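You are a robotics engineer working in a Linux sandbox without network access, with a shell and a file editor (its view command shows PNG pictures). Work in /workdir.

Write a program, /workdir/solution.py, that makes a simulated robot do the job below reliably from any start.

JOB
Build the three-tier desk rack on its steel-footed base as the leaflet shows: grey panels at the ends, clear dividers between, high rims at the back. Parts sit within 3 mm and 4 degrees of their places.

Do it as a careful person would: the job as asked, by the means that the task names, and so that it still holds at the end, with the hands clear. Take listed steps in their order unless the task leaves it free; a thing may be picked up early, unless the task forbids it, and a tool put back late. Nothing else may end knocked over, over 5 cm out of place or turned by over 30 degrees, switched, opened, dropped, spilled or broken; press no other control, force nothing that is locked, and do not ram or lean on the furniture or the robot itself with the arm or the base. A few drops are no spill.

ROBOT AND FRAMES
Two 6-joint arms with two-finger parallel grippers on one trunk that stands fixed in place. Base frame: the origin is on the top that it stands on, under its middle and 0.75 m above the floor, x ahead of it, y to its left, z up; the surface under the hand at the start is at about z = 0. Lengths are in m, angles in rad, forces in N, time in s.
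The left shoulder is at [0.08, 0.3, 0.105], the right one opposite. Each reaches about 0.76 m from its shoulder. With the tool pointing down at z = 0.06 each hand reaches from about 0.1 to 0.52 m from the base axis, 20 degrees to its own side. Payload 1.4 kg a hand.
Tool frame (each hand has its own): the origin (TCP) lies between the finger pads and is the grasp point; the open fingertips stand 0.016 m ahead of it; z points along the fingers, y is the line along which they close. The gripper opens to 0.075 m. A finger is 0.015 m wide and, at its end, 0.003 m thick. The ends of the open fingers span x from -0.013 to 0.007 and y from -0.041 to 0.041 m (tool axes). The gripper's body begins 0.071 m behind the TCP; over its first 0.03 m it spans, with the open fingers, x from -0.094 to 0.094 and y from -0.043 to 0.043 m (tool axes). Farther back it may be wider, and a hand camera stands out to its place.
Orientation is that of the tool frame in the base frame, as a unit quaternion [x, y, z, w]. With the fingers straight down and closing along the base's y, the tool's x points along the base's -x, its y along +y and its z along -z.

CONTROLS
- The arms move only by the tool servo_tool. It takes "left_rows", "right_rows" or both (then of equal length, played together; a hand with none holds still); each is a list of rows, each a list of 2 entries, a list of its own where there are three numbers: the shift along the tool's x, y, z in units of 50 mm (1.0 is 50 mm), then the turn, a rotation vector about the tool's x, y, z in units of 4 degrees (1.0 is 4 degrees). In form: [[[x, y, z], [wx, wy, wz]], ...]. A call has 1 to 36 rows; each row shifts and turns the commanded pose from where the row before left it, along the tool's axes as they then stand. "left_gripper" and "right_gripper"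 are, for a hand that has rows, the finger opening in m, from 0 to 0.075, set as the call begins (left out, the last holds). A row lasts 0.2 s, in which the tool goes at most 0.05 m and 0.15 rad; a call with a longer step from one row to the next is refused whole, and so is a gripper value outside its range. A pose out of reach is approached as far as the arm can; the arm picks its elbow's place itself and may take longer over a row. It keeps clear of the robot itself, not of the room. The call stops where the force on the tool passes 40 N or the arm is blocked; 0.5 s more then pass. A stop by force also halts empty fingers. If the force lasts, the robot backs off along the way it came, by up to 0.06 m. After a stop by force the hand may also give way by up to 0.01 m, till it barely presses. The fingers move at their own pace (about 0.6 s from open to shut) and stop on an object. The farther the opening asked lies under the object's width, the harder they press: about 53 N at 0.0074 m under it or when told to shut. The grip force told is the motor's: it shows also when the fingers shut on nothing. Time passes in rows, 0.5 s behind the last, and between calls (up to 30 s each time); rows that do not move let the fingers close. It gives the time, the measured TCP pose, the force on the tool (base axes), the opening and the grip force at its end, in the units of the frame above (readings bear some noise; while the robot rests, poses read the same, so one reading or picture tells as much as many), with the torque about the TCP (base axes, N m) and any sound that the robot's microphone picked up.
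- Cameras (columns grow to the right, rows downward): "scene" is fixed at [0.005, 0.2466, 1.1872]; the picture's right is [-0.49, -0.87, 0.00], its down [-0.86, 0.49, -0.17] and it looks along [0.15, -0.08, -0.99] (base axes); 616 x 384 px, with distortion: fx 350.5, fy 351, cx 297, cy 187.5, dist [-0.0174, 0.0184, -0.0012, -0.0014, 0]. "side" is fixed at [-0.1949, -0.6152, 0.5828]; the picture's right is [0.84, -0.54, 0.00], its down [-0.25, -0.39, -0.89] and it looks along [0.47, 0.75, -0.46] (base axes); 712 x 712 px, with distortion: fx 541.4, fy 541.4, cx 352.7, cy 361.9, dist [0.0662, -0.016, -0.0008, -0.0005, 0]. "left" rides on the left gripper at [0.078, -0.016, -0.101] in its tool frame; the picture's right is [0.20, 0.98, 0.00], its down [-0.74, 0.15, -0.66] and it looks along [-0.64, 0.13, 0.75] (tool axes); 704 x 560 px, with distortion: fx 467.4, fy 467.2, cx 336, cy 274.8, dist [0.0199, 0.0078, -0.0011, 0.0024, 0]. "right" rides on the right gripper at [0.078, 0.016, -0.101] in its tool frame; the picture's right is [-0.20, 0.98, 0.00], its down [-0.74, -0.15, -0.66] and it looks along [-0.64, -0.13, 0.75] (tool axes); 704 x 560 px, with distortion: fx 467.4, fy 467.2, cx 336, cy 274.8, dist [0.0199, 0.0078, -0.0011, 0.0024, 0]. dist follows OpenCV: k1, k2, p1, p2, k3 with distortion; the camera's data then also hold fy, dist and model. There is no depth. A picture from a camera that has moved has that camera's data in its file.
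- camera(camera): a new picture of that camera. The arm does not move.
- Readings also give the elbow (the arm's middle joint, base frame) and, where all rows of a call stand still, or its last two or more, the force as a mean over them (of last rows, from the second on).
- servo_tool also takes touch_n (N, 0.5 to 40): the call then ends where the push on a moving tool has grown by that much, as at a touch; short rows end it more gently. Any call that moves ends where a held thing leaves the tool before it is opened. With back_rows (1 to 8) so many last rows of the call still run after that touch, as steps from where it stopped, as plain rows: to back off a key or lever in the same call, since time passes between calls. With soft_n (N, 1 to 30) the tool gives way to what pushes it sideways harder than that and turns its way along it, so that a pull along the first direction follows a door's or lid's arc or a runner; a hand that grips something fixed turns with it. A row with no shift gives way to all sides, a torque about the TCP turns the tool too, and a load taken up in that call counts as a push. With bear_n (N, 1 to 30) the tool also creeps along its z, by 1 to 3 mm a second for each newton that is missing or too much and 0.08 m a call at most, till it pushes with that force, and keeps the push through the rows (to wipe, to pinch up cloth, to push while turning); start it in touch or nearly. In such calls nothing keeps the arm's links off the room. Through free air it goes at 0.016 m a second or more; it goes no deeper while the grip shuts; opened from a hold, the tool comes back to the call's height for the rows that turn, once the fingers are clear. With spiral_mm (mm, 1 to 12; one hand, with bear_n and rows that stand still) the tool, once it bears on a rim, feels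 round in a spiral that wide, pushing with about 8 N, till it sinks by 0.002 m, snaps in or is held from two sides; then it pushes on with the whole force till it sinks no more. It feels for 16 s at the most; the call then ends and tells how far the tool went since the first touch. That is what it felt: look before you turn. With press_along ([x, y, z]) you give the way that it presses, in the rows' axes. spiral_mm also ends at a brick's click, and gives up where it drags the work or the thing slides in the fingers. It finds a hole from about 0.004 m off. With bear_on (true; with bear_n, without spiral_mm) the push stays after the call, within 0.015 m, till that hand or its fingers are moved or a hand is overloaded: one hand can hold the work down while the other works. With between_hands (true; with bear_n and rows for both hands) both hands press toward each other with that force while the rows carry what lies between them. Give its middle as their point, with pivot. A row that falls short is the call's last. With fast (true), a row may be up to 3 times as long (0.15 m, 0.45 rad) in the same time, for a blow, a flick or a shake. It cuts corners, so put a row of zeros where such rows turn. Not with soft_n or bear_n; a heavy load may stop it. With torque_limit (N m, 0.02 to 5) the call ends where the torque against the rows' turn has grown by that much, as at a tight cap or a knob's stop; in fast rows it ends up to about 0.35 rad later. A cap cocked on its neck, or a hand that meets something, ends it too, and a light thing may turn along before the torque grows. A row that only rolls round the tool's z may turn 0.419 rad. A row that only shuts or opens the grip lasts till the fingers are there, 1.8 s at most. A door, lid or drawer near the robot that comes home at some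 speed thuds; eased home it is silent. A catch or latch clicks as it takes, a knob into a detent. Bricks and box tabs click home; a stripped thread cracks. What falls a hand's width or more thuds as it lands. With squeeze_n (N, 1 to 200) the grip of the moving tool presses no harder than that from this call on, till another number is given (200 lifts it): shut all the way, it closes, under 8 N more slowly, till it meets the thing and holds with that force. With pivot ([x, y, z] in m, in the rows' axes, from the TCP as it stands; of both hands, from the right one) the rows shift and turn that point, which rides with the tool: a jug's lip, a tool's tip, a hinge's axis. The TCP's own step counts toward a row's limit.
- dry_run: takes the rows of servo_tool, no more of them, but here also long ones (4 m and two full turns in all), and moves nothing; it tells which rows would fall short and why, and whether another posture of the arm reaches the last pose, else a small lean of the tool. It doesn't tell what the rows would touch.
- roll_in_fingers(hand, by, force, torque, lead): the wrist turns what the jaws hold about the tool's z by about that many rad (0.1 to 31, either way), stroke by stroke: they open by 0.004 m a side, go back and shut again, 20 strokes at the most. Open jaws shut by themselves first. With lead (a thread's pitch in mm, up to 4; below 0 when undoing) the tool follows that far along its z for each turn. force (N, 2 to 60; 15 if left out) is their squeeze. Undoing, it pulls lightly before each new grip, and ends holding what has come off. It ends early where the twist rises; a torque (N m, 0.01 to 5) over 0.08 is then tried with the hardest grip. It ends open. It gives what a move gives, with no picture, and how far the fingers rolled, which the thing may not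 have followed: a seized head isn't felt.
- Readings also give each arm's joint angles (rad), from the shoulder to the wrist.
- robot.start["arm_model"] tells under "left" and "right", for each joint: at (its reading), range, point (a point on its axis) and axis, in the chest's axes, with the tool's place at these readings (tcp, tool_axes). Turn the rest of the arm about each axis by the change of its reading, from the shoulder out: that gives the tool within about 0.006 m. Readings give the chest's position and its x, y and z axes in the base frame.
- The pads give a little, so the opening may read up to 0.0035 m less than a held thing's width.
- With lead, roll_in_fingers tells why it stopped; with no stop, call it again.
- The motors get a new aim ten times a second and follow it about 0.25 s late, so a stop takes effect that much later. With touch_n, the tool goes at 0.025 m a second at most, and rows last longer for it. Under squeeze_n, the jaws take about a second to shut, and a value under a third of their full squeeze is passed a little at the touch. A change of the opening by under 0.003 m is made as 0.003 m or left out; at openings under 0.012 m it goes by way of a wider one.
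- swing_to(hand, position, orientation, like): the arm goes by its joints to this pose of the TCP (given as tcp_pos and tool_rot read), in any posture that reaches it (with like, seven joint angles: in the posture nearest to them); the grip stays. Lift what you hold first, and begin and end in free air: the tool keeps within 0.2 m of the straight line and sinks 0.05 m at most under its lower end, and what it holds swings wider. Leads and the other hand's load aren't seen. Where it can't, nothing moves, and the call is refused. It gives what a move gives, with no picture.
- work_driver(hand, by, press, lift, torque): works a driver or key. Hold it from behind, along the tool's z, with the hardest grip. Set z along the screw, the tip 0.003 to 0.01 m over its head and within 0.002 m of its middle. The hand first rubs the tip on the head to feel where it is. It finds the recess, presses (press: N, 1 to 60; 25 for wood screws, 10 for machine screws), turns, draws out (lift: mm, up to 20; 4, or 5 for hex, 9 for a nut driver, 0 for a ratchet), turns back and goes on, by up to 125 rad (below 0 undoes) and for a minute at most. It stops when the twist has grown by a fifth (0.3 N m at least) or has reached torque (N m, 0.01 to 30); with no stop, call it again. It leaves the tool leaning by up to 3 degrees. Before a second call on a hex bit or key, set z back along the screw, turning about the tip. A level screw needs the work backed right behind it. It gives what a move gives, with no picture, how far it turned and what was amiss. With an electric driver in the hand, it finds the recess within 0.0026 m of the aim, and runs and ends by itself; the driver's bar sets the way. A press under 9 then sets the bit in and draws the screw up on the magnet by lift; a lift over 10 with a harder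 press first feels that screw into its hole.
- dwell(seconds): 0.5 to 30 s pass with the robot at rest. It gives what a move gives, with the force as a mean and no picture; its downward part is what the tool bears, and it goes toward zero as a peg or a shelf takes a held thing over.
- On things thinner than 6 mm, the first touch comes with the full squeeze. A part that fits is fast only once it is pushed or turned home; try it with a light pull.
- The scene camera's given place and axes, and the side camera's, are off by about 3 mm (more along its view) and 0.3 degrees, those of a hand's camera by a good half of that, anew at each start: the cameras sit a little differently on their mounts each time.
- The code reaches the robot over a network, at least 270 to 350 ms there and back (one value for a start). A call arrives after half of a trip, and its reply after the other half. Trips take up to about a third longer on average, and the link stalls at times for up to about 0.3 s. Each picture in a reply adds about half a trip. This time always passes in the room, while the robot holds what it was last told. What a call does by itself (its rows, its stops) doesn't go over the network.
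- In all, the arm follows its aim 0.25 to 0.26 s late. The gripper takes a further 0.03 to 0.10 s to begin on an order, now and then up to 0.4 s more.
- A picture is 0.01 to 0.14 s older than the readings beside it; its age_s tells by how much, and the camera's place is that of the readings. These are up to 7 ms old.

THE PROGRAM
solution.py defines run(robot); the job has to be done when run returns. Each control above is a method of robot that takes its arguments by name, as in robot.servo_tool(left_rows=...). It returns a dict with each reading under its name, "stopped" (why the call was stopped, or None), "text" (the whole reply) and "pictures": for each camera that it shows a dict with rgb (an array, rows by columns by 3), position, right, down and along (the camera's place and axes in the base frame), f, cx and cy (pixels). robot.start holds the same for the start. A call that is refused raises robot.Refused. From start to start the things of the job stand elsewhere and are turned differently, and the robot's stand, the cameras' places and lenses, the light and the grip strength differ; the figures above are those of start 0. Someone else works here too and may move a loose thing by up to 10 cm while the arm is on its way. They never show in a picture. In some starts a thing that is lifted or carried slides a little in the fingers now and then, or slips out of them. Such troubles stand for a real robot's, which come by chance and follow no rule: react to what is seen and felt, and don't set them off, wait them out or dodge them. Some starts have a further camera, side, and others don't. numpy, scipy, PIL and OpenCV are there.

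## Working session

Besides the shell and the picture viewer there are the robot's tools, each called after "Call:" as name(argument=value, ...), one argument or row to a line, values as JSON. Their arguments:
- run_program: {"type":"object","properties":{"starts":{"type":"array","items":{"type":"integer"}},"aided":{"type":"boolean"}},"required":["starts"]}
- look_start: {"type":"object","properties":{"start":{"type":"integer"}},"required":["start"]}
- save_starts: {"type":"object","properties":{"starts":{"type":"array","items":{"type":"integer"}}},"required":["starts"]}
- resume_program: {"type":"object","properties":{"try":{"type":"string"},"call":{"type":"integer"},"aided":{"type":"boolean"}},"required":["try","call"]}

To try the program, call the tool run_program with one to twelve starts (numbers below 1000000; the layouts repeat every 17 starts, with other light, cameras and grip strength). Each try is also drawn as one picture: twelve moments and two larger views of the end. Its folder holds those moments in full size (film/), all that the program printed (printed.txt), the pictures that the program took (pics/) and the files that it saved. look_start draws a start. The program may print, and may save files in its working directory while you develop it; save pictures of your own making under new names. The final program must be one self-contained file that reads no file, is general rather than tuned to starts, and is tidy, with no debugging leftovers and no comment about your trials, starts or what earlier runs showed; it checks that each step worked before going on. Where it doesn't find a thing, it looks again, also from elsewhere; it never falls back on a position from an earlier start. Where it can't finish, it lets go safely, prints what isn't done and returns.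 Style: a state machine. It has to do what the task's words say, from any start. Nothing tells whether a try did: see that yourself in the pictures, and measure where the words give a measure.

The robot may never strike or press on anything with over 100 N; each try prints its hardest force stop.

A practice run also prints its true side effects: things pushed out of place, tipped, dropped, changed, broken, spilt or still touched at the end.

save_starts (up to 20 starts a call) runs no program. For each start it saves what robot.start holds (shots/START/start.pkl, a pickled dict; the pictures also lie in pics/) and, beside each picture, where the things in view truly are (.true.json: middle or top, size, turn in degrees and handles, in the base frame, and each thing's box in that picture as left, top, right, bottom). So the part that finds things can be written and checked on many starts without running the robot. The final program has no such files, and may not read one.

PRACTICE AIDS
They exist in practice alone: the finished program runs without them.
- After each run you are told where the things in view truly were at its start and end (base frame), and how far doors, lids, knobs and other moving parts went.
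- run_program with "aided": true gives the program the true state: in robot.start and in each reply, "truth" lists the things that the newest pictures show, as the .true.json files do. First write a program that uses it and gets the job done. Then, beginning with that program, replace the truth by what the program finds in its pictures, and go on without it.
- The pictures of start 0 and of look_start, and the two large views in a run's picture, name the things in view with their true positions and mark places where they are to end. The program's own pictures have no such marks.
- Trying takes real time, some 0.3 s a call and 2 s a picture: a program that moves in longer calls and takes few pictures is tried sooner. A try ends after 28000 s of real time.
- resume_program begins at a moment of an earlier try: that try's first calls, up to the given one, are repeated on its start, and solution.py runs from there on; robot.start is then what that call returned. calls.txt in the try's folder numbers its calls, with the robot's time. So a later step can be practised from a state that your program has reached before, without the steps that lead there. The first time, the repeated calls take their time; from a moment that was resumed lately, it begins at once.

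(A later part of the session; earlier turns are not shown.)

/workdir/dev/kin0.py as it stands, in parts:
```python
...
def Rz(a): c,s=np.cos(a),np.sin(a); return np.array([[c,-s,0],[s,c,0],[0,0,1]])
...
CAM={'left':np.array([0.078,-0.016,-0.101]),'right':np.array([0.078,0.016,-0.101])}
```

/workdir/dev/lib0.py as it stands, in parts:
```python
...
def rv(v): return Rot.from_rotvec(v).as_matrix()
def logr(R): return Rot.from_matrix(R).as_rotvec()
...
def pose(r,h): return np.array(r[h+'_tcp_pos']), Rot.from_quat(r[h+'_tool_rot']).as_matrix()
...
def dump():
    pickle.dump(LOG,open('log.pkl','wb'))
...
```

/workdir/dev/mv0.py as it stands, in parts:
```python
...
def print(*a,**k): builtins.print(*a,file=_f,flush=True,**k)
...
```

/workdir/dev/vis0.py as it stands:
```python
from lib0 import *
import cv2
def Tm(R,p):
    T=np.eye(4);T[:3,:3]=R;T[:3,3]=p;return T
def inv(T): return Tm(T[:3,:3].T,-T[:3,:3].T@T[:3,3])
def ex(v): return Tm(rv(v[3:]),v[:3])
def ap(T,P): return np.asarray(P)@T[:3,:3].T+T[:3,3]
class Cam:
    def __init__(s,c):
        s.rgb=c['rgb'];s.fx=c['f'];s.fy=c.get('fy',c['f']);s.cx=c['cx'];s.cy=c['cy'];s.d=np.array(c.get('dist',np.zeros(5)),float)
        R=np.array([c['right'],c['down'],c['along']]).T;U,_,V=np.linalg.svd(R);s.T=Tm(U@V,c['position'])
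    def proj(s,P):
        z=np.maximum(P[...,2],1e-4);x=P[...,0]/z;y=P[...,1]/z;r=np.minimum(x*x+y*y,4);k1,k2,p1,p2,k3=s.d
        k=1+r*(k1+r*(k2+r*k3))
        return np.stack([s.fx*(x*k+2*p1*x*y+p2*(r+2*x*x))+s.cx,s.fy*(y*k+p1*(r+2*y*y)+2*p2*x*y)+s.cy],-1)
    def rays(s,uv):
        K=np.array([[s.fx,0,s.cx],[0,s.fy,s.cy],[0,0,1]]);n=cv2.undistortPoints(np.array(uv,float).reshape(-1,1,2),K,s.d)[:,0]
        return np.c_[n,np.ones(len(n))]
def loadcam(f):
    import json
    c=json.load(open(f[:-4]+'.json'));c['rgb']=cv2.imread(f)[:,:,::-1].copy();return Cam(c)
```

View /workdir/view/a.png

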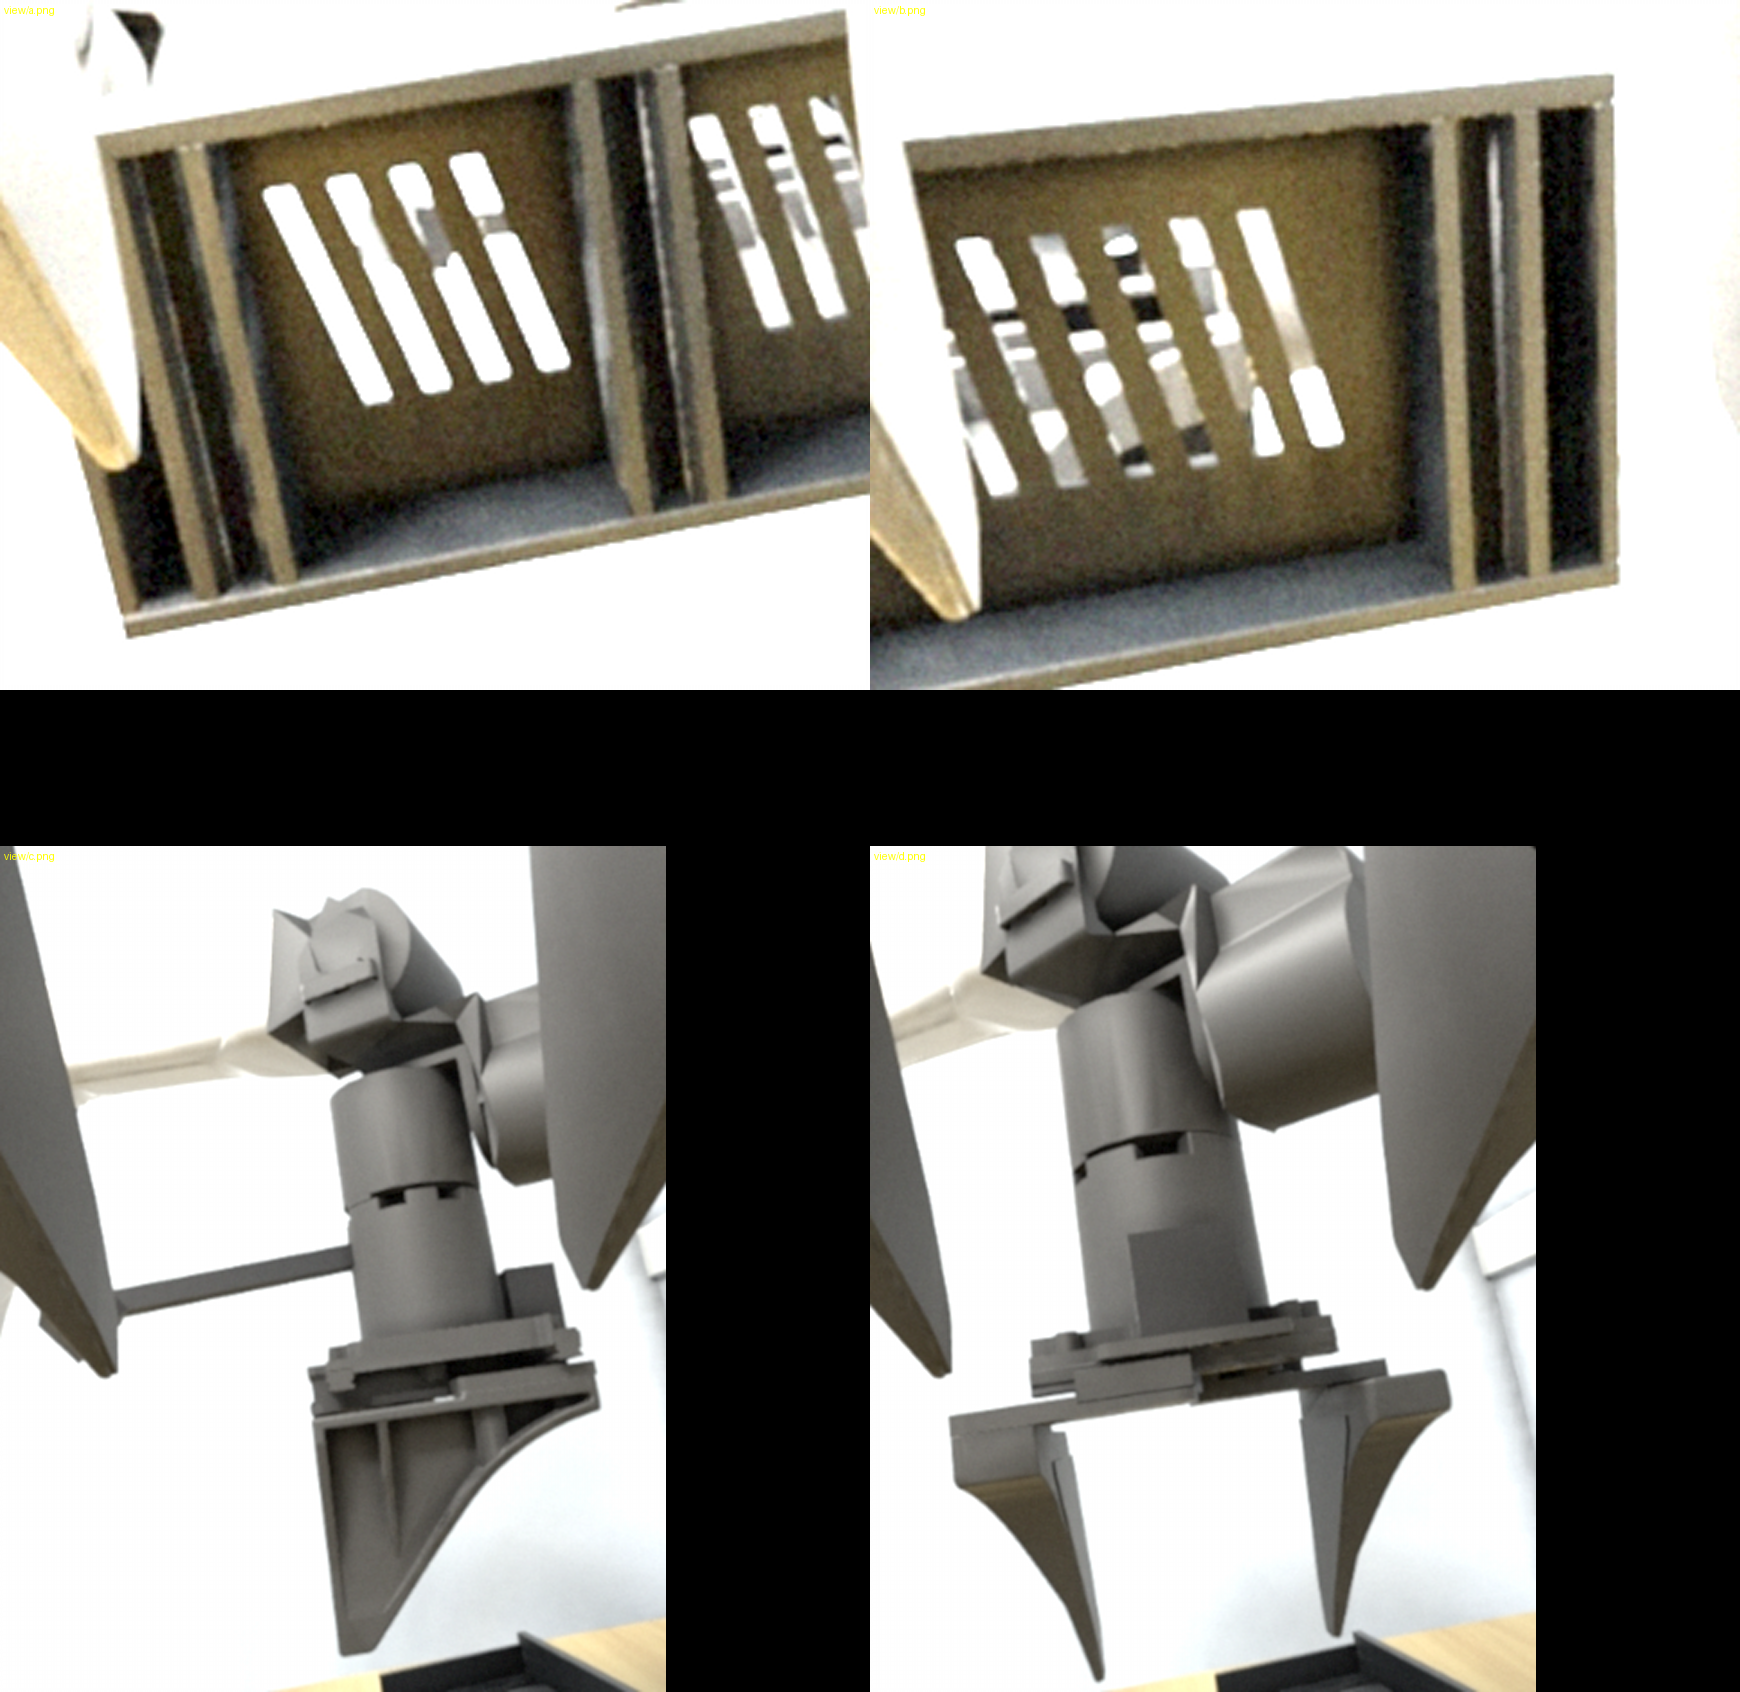

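```bash
cd /workdir; d=runs/005_start14/pics; ls $d | grep png | head -14 | tr '\n' ' '; python3 - <<'EOF'
import cv2,numpy as np,glob
d='runs/005_start14/pics/'
fs=sorted(glob.glob(d+'*_left.png'))[1:6]
ims=[]
for f in (fs[0],fs[2]):
    im=cv2.imread(f)[::-1,::-1][:420].astype(np.float32); im=(np.clip(im/140,0,1)**0.7*255).astype(np.uint8)
    ims.append(cv2.resize(im,None,fx=2,fy=2,interpolation=cv2.INTER_CUBIC))
cv2.imwrite('view/a.png',np.vstack(ims)); print(fs)
EOF
```

```text
000_left.png 000_right.png 000_scene.png 000_side.png 003_left.png 006_left.png 008_left.png 010_left.png 013_left.png 017_right.png 019_right.png 021_right.png 024_right.png 028_right.png ['runs/005_start14/pics/003_left.png', 'runs/005_start14/pics/006_left.png', 'runs/005_start14/pics/008_left.png', 'runs/005_start14/pics/010_left.png', 'runs/005_start14/pics/013_left.png']
```

View /workdir/view/a.png

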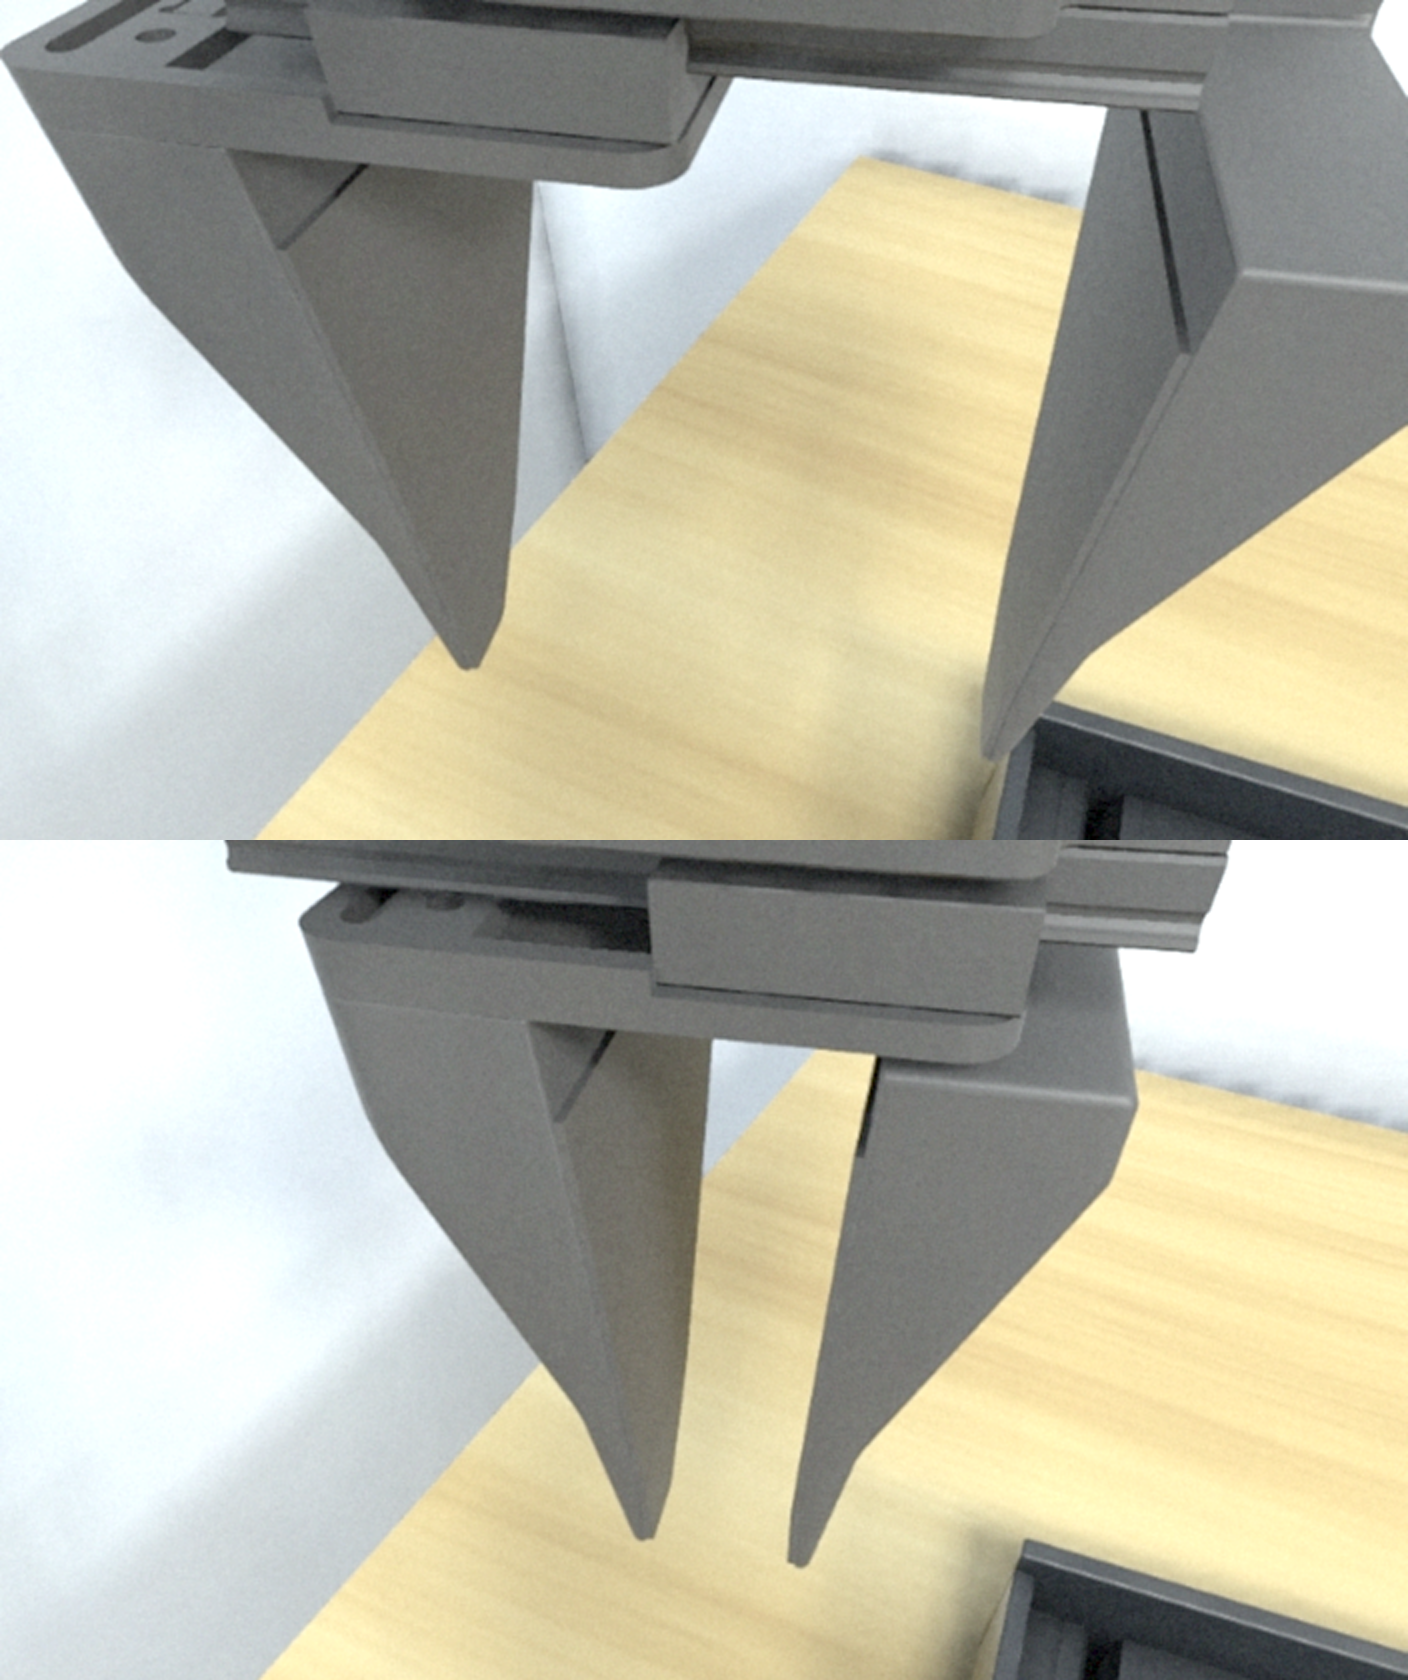

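```bash
cd /workdir/dev; cat > t3.py <<'EOF'
from vis0 import *
L=pickle.load(open('../runs/005_start14/log.pkl','rb'))
for h in ('left','right'):
    Ts=[]
    for i,(tag,r) in enumerate(L):
        if tag.startswith('cam') and h in r['pictures']:
            j=i
            while 'left_tcp_pos' not in L[j][1]: j-=1
            p,R=pose(L[j][1],h); 
            if tag.startswith('cam w') or tag.startswith('cam grip'): Ts.append(inv(Tm(R,p))@Cam(r['pictures'][h]).T)
    print(h,np.median(Ts,0))
c=loadcam('../runs/005_start14/pics/003_left.png')
R=np.array([[0.203,0.979,0],[-0.738,0.153,-0.657],[-0.644,0.133,0.753]]).T; o=CAM['left']
def u(x,y): return (703-(x+.5)/2+.5,559-(y+.5)/2+.5)
for sg,n,a,b in [(1,'tip',(470,668),(646,700)),(1,'inbend',(505,605),(672,635)),(1,'knee',(385,552),(582,577)),(1,'upbend',(135,283),(378,295)),(1,'top',(3,52),(302,80)),(1,'plate',(690,170),(1020,200)),(1,'junc',(287,250),(562,280)),(1,'junc2',(228,150),(530,182)),
  (-1,'tip',(992,758),(800,726)),(-1,'knee',(1085,655),(858,615)),(-1,'intop',(1240,272),(885,235)),(-1,'junc',(1186,350),(860,316))]:
    d=c.rays([u(*a),u(*b)])@R.T
    s=np.linalg.lstsq(np.c_[d[0],-d[1]],[0,sg*0.0275,0],rcond=None)
    print(n,(o+d[0]*s[0][0]-[0,sg*0.0375,0])*1000,np.sqrt(s[1])*1000)
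EOF
python3 t3.py
```

```text
left [[ 0.2025 -0.7377 -0.6441  0.0775]
 [ 0.9793  0.1526  0.133  -0.0152]
 [ 0.0002 -0.6577  0.7533 -0.1016]
 [ 0.      0.      0.      1.    ]]
right [[-0.2027 -0.7388 -0.643   0.0773]
 [ 0.9792 -0.1531 -0.1327  0.0161]
 [-0.0005 -0.6565  0.7543 -0.1012]
 [ 0.      0.      0.      1.    ]]
tip [ 5.8478  2.178  15.6026] [0.1714]
inbend [-6.6671  1.3643 15.4364] [0.3585]
knee [ 4.344   9.7598 -7.1993] [0.8549]
upbend [  3.6826  26.688  -45.2415] [1.9797]
top [  4.5607  25.9167 -68.0899] [0.3711]
plate [  2.3018 -34.0168 -63.234 ] [0.2019]
junc [  5.6882   5.2771 -52.9052] [0.3296]
junc2 [  6.7696   6.2268 -62.8611] [0.1406]
tip [ 4.8828 -0.7231 16.5575] [0.3149]
knee [ 4.4494 -6.4536 -9.2902] [0.4129]
intop [  6.0766  -3.7119 -61.2685] [0.0547]
junc [  5.7452  -2.4513 -53.6323] [0.2943]
```

```bash
cd /workdir/dev; cat > trk0.py <<'EOF'
from vis0 import *
X,Y,Z=np.eye(3)
P0=dict(L=150,W=52,H=50,tb=4.5,te=4,tf=5,hf=30,he=45,ye=46,zf=30,v0=-100,v1=-12.3,pitch=12.8,vw=4.5,vy=24.7,sk=5.5,vc=0,s0=-124.5,s1=-37,s2=124.5,sw=9.5,lift=8,fL=155,fW=57,fz=3)
def tray(p,foot=False):
    g={k:v/1000 for k,v in p.items()}
    L,W,H,tb,te,tf,hf,he,ye,zf=[g[k] for k in 'L W H tb te tf hf he ye zf'.split()]
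    E=[]
    def e(a,b,n1,n2,dark=None): E.append((np.array(a,float),np.array(b,float),n1,n2,np.zeros(3) if dark is None else dark))
    yb=W-tb
    e((-L,W,H),(L,W,H),Y,Z);e((-L,yb,H),(L,yb,H),-Y,Z);e((-L,W,0),(L,W,0),Y,-Z)
    e((-L,-W,hf),(L,-W,hf),-Y,Z);e((-L,-W,0),(L,-W,0),-Y,-Z)
    B=[[(-L,yb,0),(L,W,H)],[(-L,-W,0),(L,yb,zf)]]
    for s in (-1,1):
        x=s*L;xi=s*(L-te)
        e((x,yb,H),(x,W,H),s*X,Z);e((x,W,0),(x,W,H),s*X,Y);e((x,yb,he),(x,yb,H),s*X,-Y)
        e((x,-ye,he),(x,yb,he),s*X,Z);e((xi,-ye,he),(xi,yb,he),-s*X,Z);e((x,-ye,he),(xi,-ye,he),-Y,Z)
        e((x,-ye,hf),(x,-ye,he),s*X,-Y);e((xi,-ye,hf),(xi,-ye,he),-s*X,-Y);e((x,-W,0),(x,W,0),s*X,-Z)
        e((x,-W,0),(x,-W,hf),s*X,-Y);e((x,-W,hf),(x,-ye,hf),s*X,Z)
        B.append([(min(x,xi),-ye,0),(max(x,xi),yb,he)])
    for k in ('s0','s1','s2'):
        for s in (-1,1): x=g[k]+s*g['sw']/2; e((x,-W+tf,zf),(x,yb,zf),Z,Z,-s*X)
        e((g[k]-g['sw']/2,-W+tf,zf),(g[k]+g['sw']/2,-W+tf,zf),Z,Z,Y)
    for xc in [g['v0']+i*g['pitch'] for i in range(4)]+[g['v1']+i*g['pitch'] for i in range(9)]:
        for s in (-1,1):
            e((xc+s*g['vw']/2-g['sk'],g['vc']-g['vy'],zf),(xc+s*g['vw']/2+g['sk'],g['vc']+g['vy'],zf),Z,Z)
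            e((xc-g['vw']/2+s*g['sk'],g['vc']+s*g['vy'],zf),(xc+g['vw']/2+s*g['sk'],g['vc']+s*g['vy'],zf),Z,Z)
    B=np.array(B,float)
    if foot:
        up=Z*g['lift'];E=[(a+up,b+up,*r) for a,b,*r in E];B=B+up;fL,fW=g['fL'],g['fW']
        for z,n in ((g['lift'],Z),(g['fz'],-Z)):
            for s in (-1,1): e((-fL,s*fW,z),(fL,s*fW,z),s*Y,n);e((s*fL,-fW,z),(s*fL,fW,z),s*X,n)
        B=np.r_[B,[[(-fL,-fW,g['fz']),(fL,fW,g['lift'])]]]
    return E,B
class Shape:
    def __init__(s,E,B,counts=None,sp=0.0025):
        s.B=B;s.n=counts if counts is not None else [max(1,int(np.linalg.norm(e[1]-e[0])/sp)-1) for e in E]
        s.id=np.repeat(np.arange(len(E)),s.n);t=np.concatenate([(np.arange(n)+1)/(n+1) for n in s.n])[:,None]
        a,b,s.n1,s.n2,s.dark=[np.array([e[k] for e in E])[s.id] for k in range(5)]
        s.P=a+(b-a)*t;s.D=(b-a)/(np.array(s.n)[s.id,None]+1)
def hits(o,P,B,lo,hi,shrink=2e-4):
    d=P-o;d=np.where(abs(d)<1e-9,1e-9,d)[:,None]
    t0=(B[:,0]+shrink-o)/d;t1=(B[:,1]-shrink-o)/d
    a=np.minimum(t0,t1).max(2);b=np.maximum(t0,t1).min(2)
    return ((a<b)&(a<hi)&(b>lo)).any(1)
def hull_pts(w):
    out=[]
    for s in (1,-1):
        for piece in ([(.006,0,.016),(-.007,0,.016),(.006,.003,.016),(.006,0,-.009),(.005,.008,-.009),(-.025,0,-.009)],
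                      [(.006,0,-.009),(.005,.008,-.009),(-.025,0,-.009),(.006,0,-.07),(.005,.026,-.045),(.005,.026,-.07),(-.055,0,-.05),(-.055,.026,-.06),(-.094,0,-.066),(-.094,.026,-.07)]):
            out.append((np.array(piece)+[0,w/2,0])*[1,s,1])
    out.append(np.array([(x,y+w/2,z) for x in (.006,-.02) for y in (-.035,.026) for z in (-.063,-.08)]))
    out.append(np.array([(x,y,z) for x in (.006,-.094) for y in (-.045,.045) for z in (-.07,-.11)]))
    return out
def gmask(c,h,w,grow=10):
    m=np.zeros(c.rgb.shape[:2],np.uint8)
    for P in hull_pts(w): cv2.fillConvexPoly(m,cv2.convexHull(np.int32(c.proj((P-CAM[h])@CAMR[h]))),1)
    return cv2.dilate(m,cv2.getStructuringElement(cv2.MORPH_ELLIPSE,(2*grow+1,)*2))
CAMR={'left':np.array([[0.2025,0.9793,0],[-0.738,0.1526,-0.6573],[-0.6437,0.133,0.7536]]).T,'right':np.array([[-0.2025,0.9793,0],[-0.738,-0.1526,-0.6573],[-0.6437,-0.133,0.7536]]).T}
def prep(c,mask=None):
    c.lg=cv2.GaussianBlur(np.log(cv2.GaussianBlur(c.rgb.astype(np.float32),(0,0),0.7)+15),(0,0),0.5)
    c.mask=np.zeros(c.rgb.shape[:2],np.uint8) if mask is None else mask
    c.mask[:3]=c.mask[-3:]=1;c.mask[:,:3]=c.mask[:,-3:]=1
def visible(c,sh,T,occ=(),black=True):
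    o=inv(T)[:3,3];Pc=ap(T,sh.P);uv=c.proj(Pc);h,w=c.mask.shape
    v=o-sh.P;f1=(v*sh.n1).sum(1)>0;f2=(v*sh.n2).sum(1)>0
    ok=(Pc[:,2]>0.02)&(f1|f2)&(c.mask[np.clip(uv[:,1],0,h-1).astype(int),np.clip(uv[:,0],0,w-1).astype(int)]==0)
    i=np.flatnonzero(ok);i=i[~hits(o,sh.P[i],sh.B,0,0.999)]
    for B,To in occ: Ti=inv(To);i=i[~hits(Ti[:3,3],ap(Ti,Pc[i]),B,0,0.999,-0.001)]
    t=c.proj(ap(T,sh.P[i]+sh.D[i]*.1))-uv[i];ln=np.linalg.norm(t,axis=1)+1e-9;t/=ln[:,None];n=np.c_[-t[:,1],t[:,0]]
    dark=sh.dark[i].copy()
    if black:
        sil=(f1^f2)[i]&~hits(o,sh.P[i],sh.B,1.001,9);dark[sil]=-(sh.n1+sh.n2)[i][sil]
    pol=-np.sign(((c.proj(ap(T,sh.P[i]+dark*1e-4))-uv[i])*n).sum(1))
    return i,uv[i],t,n,np.minimum(ln*10/4,1.5),pol
G0=0.035
def search(c,uv,t,n,pol,sig):
    r=int(2.5*sig+2);d=np.arange(-r,r+1.)
    Q=(uv[:,None,None]+n[:,None,None]*d[None,:,None,None]+t[:,None,None]*np.array([-2.,0,2])[None,None,:,None]).astype(np.float32).reshape(len(uv),-1,2)
    I=cv2.remap(c.lg,Q[...,0],Q[...,1],cv2.INTER_LINEAR,borderMode=cv2.BORDER_REPLICATE).reshape(len(uv),len(d),3,3).mean(2)
    g=(I[:,2:]-I[:,:-2])/2;m=np.sqrt((g*g).mean(2));sg=np.sign(g.sum(2))[:,1:-1]
    a,b,e=m[:,:-2],m[:,1:-1],m[:,2:]
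    off=d[2:-2]+np.clip(.5*(a-e)/np.minimum(a-2*b+e,-1e-9),-.5,.5)
    s=np.where((b>=a)&(b>e),b*b/(b*b+G0*G0),0)*np.where(sg*pol[:,None]<0,.15,1)
    l=s*s*np.exp(-.5*(off/sig)**2);k=l.argmax(1);j=np.arange(len(uv))
    return off[j,k],l[j,k]/(l.sum(1)+.1),(s*np.exp(-.5*(off/1.2)**2)).max(1)
def jac(c,T,P,n):
    Pc=ap(T,P);z=Pc[:,2];a=np.c_[n[:,0]*c.fx/z,n[:,1]*c.fy/z,-(n[:,0]*c.fx*Pc[:,0]+n[:,1]*c.fy*Pc[:,1])/z**2]@T[:3,:3]
    return np.c_[a,np.cross(P,a)]
def lg(T): return np.r_[T[:3,3],logr(T[:3,:3])]
def refine(c,sh,T,T0,Wp,sigs=(4,3,2,1.5,1,1),occ=(),black=True):
    for sig in sigs:
        i,uv,t,n,ln,pol=visible(c,sh,T,occ,black)
        if len(i)<10: return T,0,Wp
        off,w,q=search(c,uv,t,n,pol,sig);J=jac(c,T,sh.P[i],n);w=w*ln/(1+sig)**2
        A=J.T@(J*w[:,None]);T=T@ex(np.linalg.solve(A+Wp,J.T@(w*off)-Wp@lg(inv(T0)@T)))
    return T,(q*ln).sum()/ln.sum(),A
def coarse(c,sh,T0,C,R=60,nh=24,top=6,occ=(),black=True):
    if not hasattr(c,'maps'):
        g=cv2.GaussianBlur(c.lg.mean(2),(0,0),1);gx=cv2.Sobel(g,-1,1,0)/8;gy=cv2.Sobel(g,-1,0,1)/8;m=np.hypot(gx,gy)+1e-9;S=[]
        for k in range(16):
            cs=np.maximum((gx*np.cos(k*np.pi/8)+gy*np.sin(k*np.pi/8))/m,0);s=m*m/(m*m+G0*G0)*cs**8*(c.mask==0)
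            S.append(cv2.GaussianBlur(cv2.dilate(s.astype(np.float32),np.ones((3,3))),(0,0),1.5))
        S=np.array(S);S=np.r_[S,np.maximum(S[:8],S[8:])*.8];S=np.where(c.mask>0,.2,S)
        c.maps=np.pad(S[:,::2,::2],((0,0),(70,70),(70,70)),constant_values=.2).astype(np.float32)
    rng=np.random.default_rng(0);cand=[];r=R//2
    for k in range(nh):
        T=T0@ex(rng.multivariate_normal(np.zeros(6),C)*(k>0))
        i,uv,t,n,ln,pol=visible(c,sh,T,occ,black)
        if len(i)<10: continue
        ctr=ap(T,sh.P[i].mean(0));T=Tm(aim(ctr,ap(T0,sh.P[i].mean(0))),np.zeros(3))@T
        i,uv,t,n,ln,pol=visible(c,sh,T,occ,black)
        b=np.round(np.arctan2(n[:,1],n[:,0])/(np.pi/8)).astype(int);b=np.where(pol==0,16+b%8,(b+8*(pol<0))%16)
        acc=np.zeros((2*r+1,)*2,np.float32);p=np.round(uv/2).astype(int)+70
        for j in range(0,len(i),2): acc+=ln[j]*c.maps[b[j],p[j,1]-r:p[j,1]+r+1,p[j,0]-r:p[j,0]+r+1]
        y,x=np.unravel_index(acc.argmax(),acc.shape);m=uv.mean(0);d=c.rays([m,m+2*np.array([x-r,y-r])])
        cand.append((acc.max()/ln[::2].sum(),Tm(aim(d[0],d[1]),np.zeros(3))@T))
    cand.sort(key=lambda x:-x[0]);return [T for _,T in cand[:top]]
def aim(a,b):
    a=a/np.linalg.norm(a);b=b/np.linalg.norm(b);return rv(np.cross(a,b))
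def adj(T):
    A=np.zeros((6,6));R=T[:3,:3];p=T[:3,3];A[:3,:3]=A[3:,3:]=R;A[:3,3:]=np.cross(p,R.T).T;return A
def find(c,sh,T0,C,R=60,occ=(),black=True,nh=24):
    Wp=np.linalg.inv(C)
    return max((refine(c,sh,T,T0,Wp,occ=occ,black=black) for T in coarse(c,sh,T0,C,R,nh,occ=occ,black=black)),key=lambda x:x[1],default=(T0,0,Wp))
def overlay(c,items,sc=1,hi=110):
    im=(np.clip(c.rgb[:,:,::-1]/hi,0,1)**.7*255).astype(np.uint8);im[c.mask>0]//=2;im=cv2.resize(im,None,fx=sc,fy=sc,interpolation=cv2.INTER_CUBIC)
    for sh,T,occ in items:
        i,uv,t,n,ln,pol=visible(c,sh,T,occ)
        if not len(i): continue
        q=search(c,uv,t,n,pol,1)[2]
        for u,k in zip(uv,q): cv2.circle(im,tuple(np.int32(((u+.5)*sc-.5)*16)),10,(0,255,0) if k>.4 else (0,0,255),-1,cv2.LINE_AA,4)
    return im
EOF
cat > t4.py <<'EOF'
from trk0 import *
import glob
from scipy.linalg import solve
objs=[(Tm(Rz(np.radians(94)),[.23,.251,0]),0),(Tm(Rz(np.radians(49)),[.524,.223,0]),0),(Tm(Rz(np.radians(-91)),[.269,-.122,0]),1)]
fs=sorted(f for f in glob.glob('../runs/004_start9/pics/*.png') if ('left' in f or 'right' in f) and '000_' not in f)
which=[0]*8+[1]*8+[0]*4+[2]*8
SH=[Shape(*tray(P0)),Shape(*tray(P0,True))]
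V=[]
for f,k in zip(fs,which):
    c=loadcam(f);h='left' if 'left' in f else 'right';prep(c,gmask(c,h,0.075))
    T0=inv(c.T)@objs[k][0];A=adj(inv(T0));C=A@np.diag([.008]*3+[.04]*3)**2@A.T
    t=time.time();T,q,_=find(c,SH[objs[k][1]],T0,C)
    Tc=objs[k][0]@inv(T)
    print(f[-14:],round(q,2),(Tc[:3,3]-c.T[:3,3])*1000,np.degrees(logr(Tc[:3,:3]@c.T[:3,:3].T)),round(time.time()-t,1));V.append([c,objs[k][1],T,q,f,k])
p=dict(P0);keys=[k for k in p if k not in('L','lift')]
for it in range(8):
    Hs=np.eye(len(keys))*1e-2;gs=np.zeros(len(keys))
    S=[Shape(*tray(p,f)) for f in (0,1)];dP=[[Shape(*tray({**p,k:p[k]+1},f),S[f].n).P-S[f].P for k in keys] for f in (0,1)]
    for v in V:
        c,f,T=v[:3];T,v[3],_=refine(c,S[f],T,T,np.eye(6),(2,1.5,1) if it<4 else (1,1));v[2]=T
        if v[3]<0.35: continue
        i,uv,t,n,ln,pol=visible(c,S[f],T);off,w,q=search(c,uv,t,n,pol,2.5 if it<4 else 1);J=jac(c,T,S[f].P[i],n);w=w*ln
        K=np.array([(J[:,:3]*d[i]).sum(1) for d in dP[f]]).T
        A=J.T@(J*w[:,None]);Bm=J.T@(K*w[:,None]);Hs+=K.T@(K*w[:,None])-Bm.T@solve(A,Bm);gs+=K.T@(w*off)-Bm.T@solve(A,J.T@(w*off))
    d=solve(Hs,gs)
    for k,x in zip(keys,d): p[k]+=x
print({k:round(float(x),2) for k,x in p.items()});print([round(float(v[3]),2) for v in V])
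pickle.dump((p,[(v[4],v[5],v[2],v[3]) for v in V]),open('fit4.pkl','wb'))
S=[Shape(*tray(p,f)) for f in (0,1)]
ims=[overlay(V[j][0],[(S[V[j][1]],V[j][2],())],1.2)[::-1,::-1] for j in (15,18,19,24)]
cv2.imwrite('../view/a.png',np.vstack([np.hstack(ims[:2]),np.hstack(ims[2:])]))
EOF
python3 t4.py
```

```text
s/050_left.png 0.75 [ 0.8981 -6.9182  0.5458] [ 0.7314  0.0592 -2.3924] 0.9
s/052_left.png 0.76 [ 3.8421 -8.3329  2.0685] [ 2.7346 -0.3313 -2.3768] 0.7
s/055_left.png 0.87 [ 5.2858 -4.221   3.1873] [ 0.2275 -0.6279 -2.1482] 0.8
s/057_left.png 0.68 [ 0.1304 -2.5816  1.6973] [ 0.6826 -1.3329 -2.0243] 1.0
s/060_left.png 0.63 [7.0477 2.4492 1.8932] [ 0.5902  3.0217 -2.0872] 0.9
s/062_left.png 0.76 [-8.2108  3.3484 -4.1583] [ 1.7533 -0.5425 -2.5736] 0.9
s/065_left.png 0.72 [-6.4683 -0.7575 -0.0963] [ 0.858   0.3591 -2.987 ] 0.9
s/067_left.png 0.73 [-14.5586  -4.8848   1.3922] [ 0.6627 -1.6862 -2.9363] 0.8
s/070_left.png 0.76 [-5.3126 -0.1022 -5.0511] [ 1.0881 -0.4068 -1.45  ] 0.9
s/072_left.png 0.76 [-2.613  -1.9105  1.3131] [ 0.607  -1.2163 -1.7285] 0.8
s/075_left.png 0.71 [-2.6973 -1.5862 -3.8355] [-0.7183 -1.5585 -1.0057] 0.6
s/077_left.png 0.7 [-1.5633  3.1175 -4.724 ] [ 0.4062 -0.93   -1.3224] 0.8
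s/080_left.png 0.7 [-2.5583  7.2957  2.4548] [ 1.1781  1.0348 -1.9951] 0.7
s/082_left.png 0.76 [-5.8085  5.8075 -2.2687] [ 1.6914  1.7271 -1.8463] 0.7
s/085_left.png 0.72 [-11.863    5.5198  -1.9186] [-0.6454 -1.0523 -2.4287] 0.9
s/087_left.png 0.76 [-12.9497  -5.4801  -1.9881] [ 0.752  -1.7014 -1.684 ] 1.1
s/090_left.png 0.69 [ 2.5505 -1.4185  3.3037] [ 0.0674 -1.0954 -1.7519] 0.7
s/092_left.png 0.74 [-3.8213 -0.843  -1.9314] [ 0.2693 -1.8475 -1.932 ] 0.7
s/095_left.png 0.7 [ 5.2459 -6.4688  0.2502] [ 0.3267 -0.1684 -2.2576] 0.7
s/097_left.png 0.79 [ 2.3716  3.1032 -3.7245] [ 2.3166 -1.2295 -2.2748] 0.4
/103_right.png 0.49 [ 9.1115 -2.7271 12.0536] [ 0.9935  2.1591 -2.6157] 1.0
/105_right.png 0.5 [-3.2011  5.4972 -1.9853] [-2.1608  0.4847 -3.8984] 1.1
/107_right.png 0.61 [ 4.2054 -2.3996 -2.0819] [ 0.0928  1.3972 -4.3177] 1.1
/110_right.png 0.52 [19.0637 10.7969  7.4768] [-0.8268  5.184  -4.4684] 1.0
/112_right.png 0.59 [-3.432   4.252   3.3312] [-0.2942  2.117  -4.273 ] 1.1
/114_right.png 0.58 [-12.6143   2.6906   7.5678] [-0.8269  2.7788 -4.2062] 1.2
/117_right.png 0.63 [ 6.4564 -8.7403  2.538 ] [ 1.0821  6.1213 -1.3394] 1.0
/119_right.png 0.51 [24.4922  0.7599 -3.5458] [-0.6861  8.4298 -3.6512] 1.0
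{'L': 150.0, 'W': 51.8, 'H': 49.19, 'tb': 5.62, 'te': 4.43, 'tf': 5.85, 'hf': 27.27, 'he': 42.94, 'ye': 45.84, 'zf': 27.67, 'v0': -99.69, 'v1': -11.46, 'pitch': 12.82, 'vw': 4.52, 'vy': 24.8, 'sk': 6.01, 'vc': -3.07, 's0': -124.3, 's1': -36.16, 's2': 124.23, 'sw': 8.85, 'lift': 8.0, 'fL': 151.02, 'fW': 55.61, 'fz': 7.71}
[0.91, 0.88, 0.48, 0.82, 0.74, 0.88, 0.84, 0.84, 0.89, 0.89, 0.8, 0.86, 0.81, 0.83, 0.87, 0.89, 0.86, 0.88, 0.89, 0.84, 0.73, 0.53, 0.78, 0.74, 0.85, 0.84, 0.42, 0.61]
```

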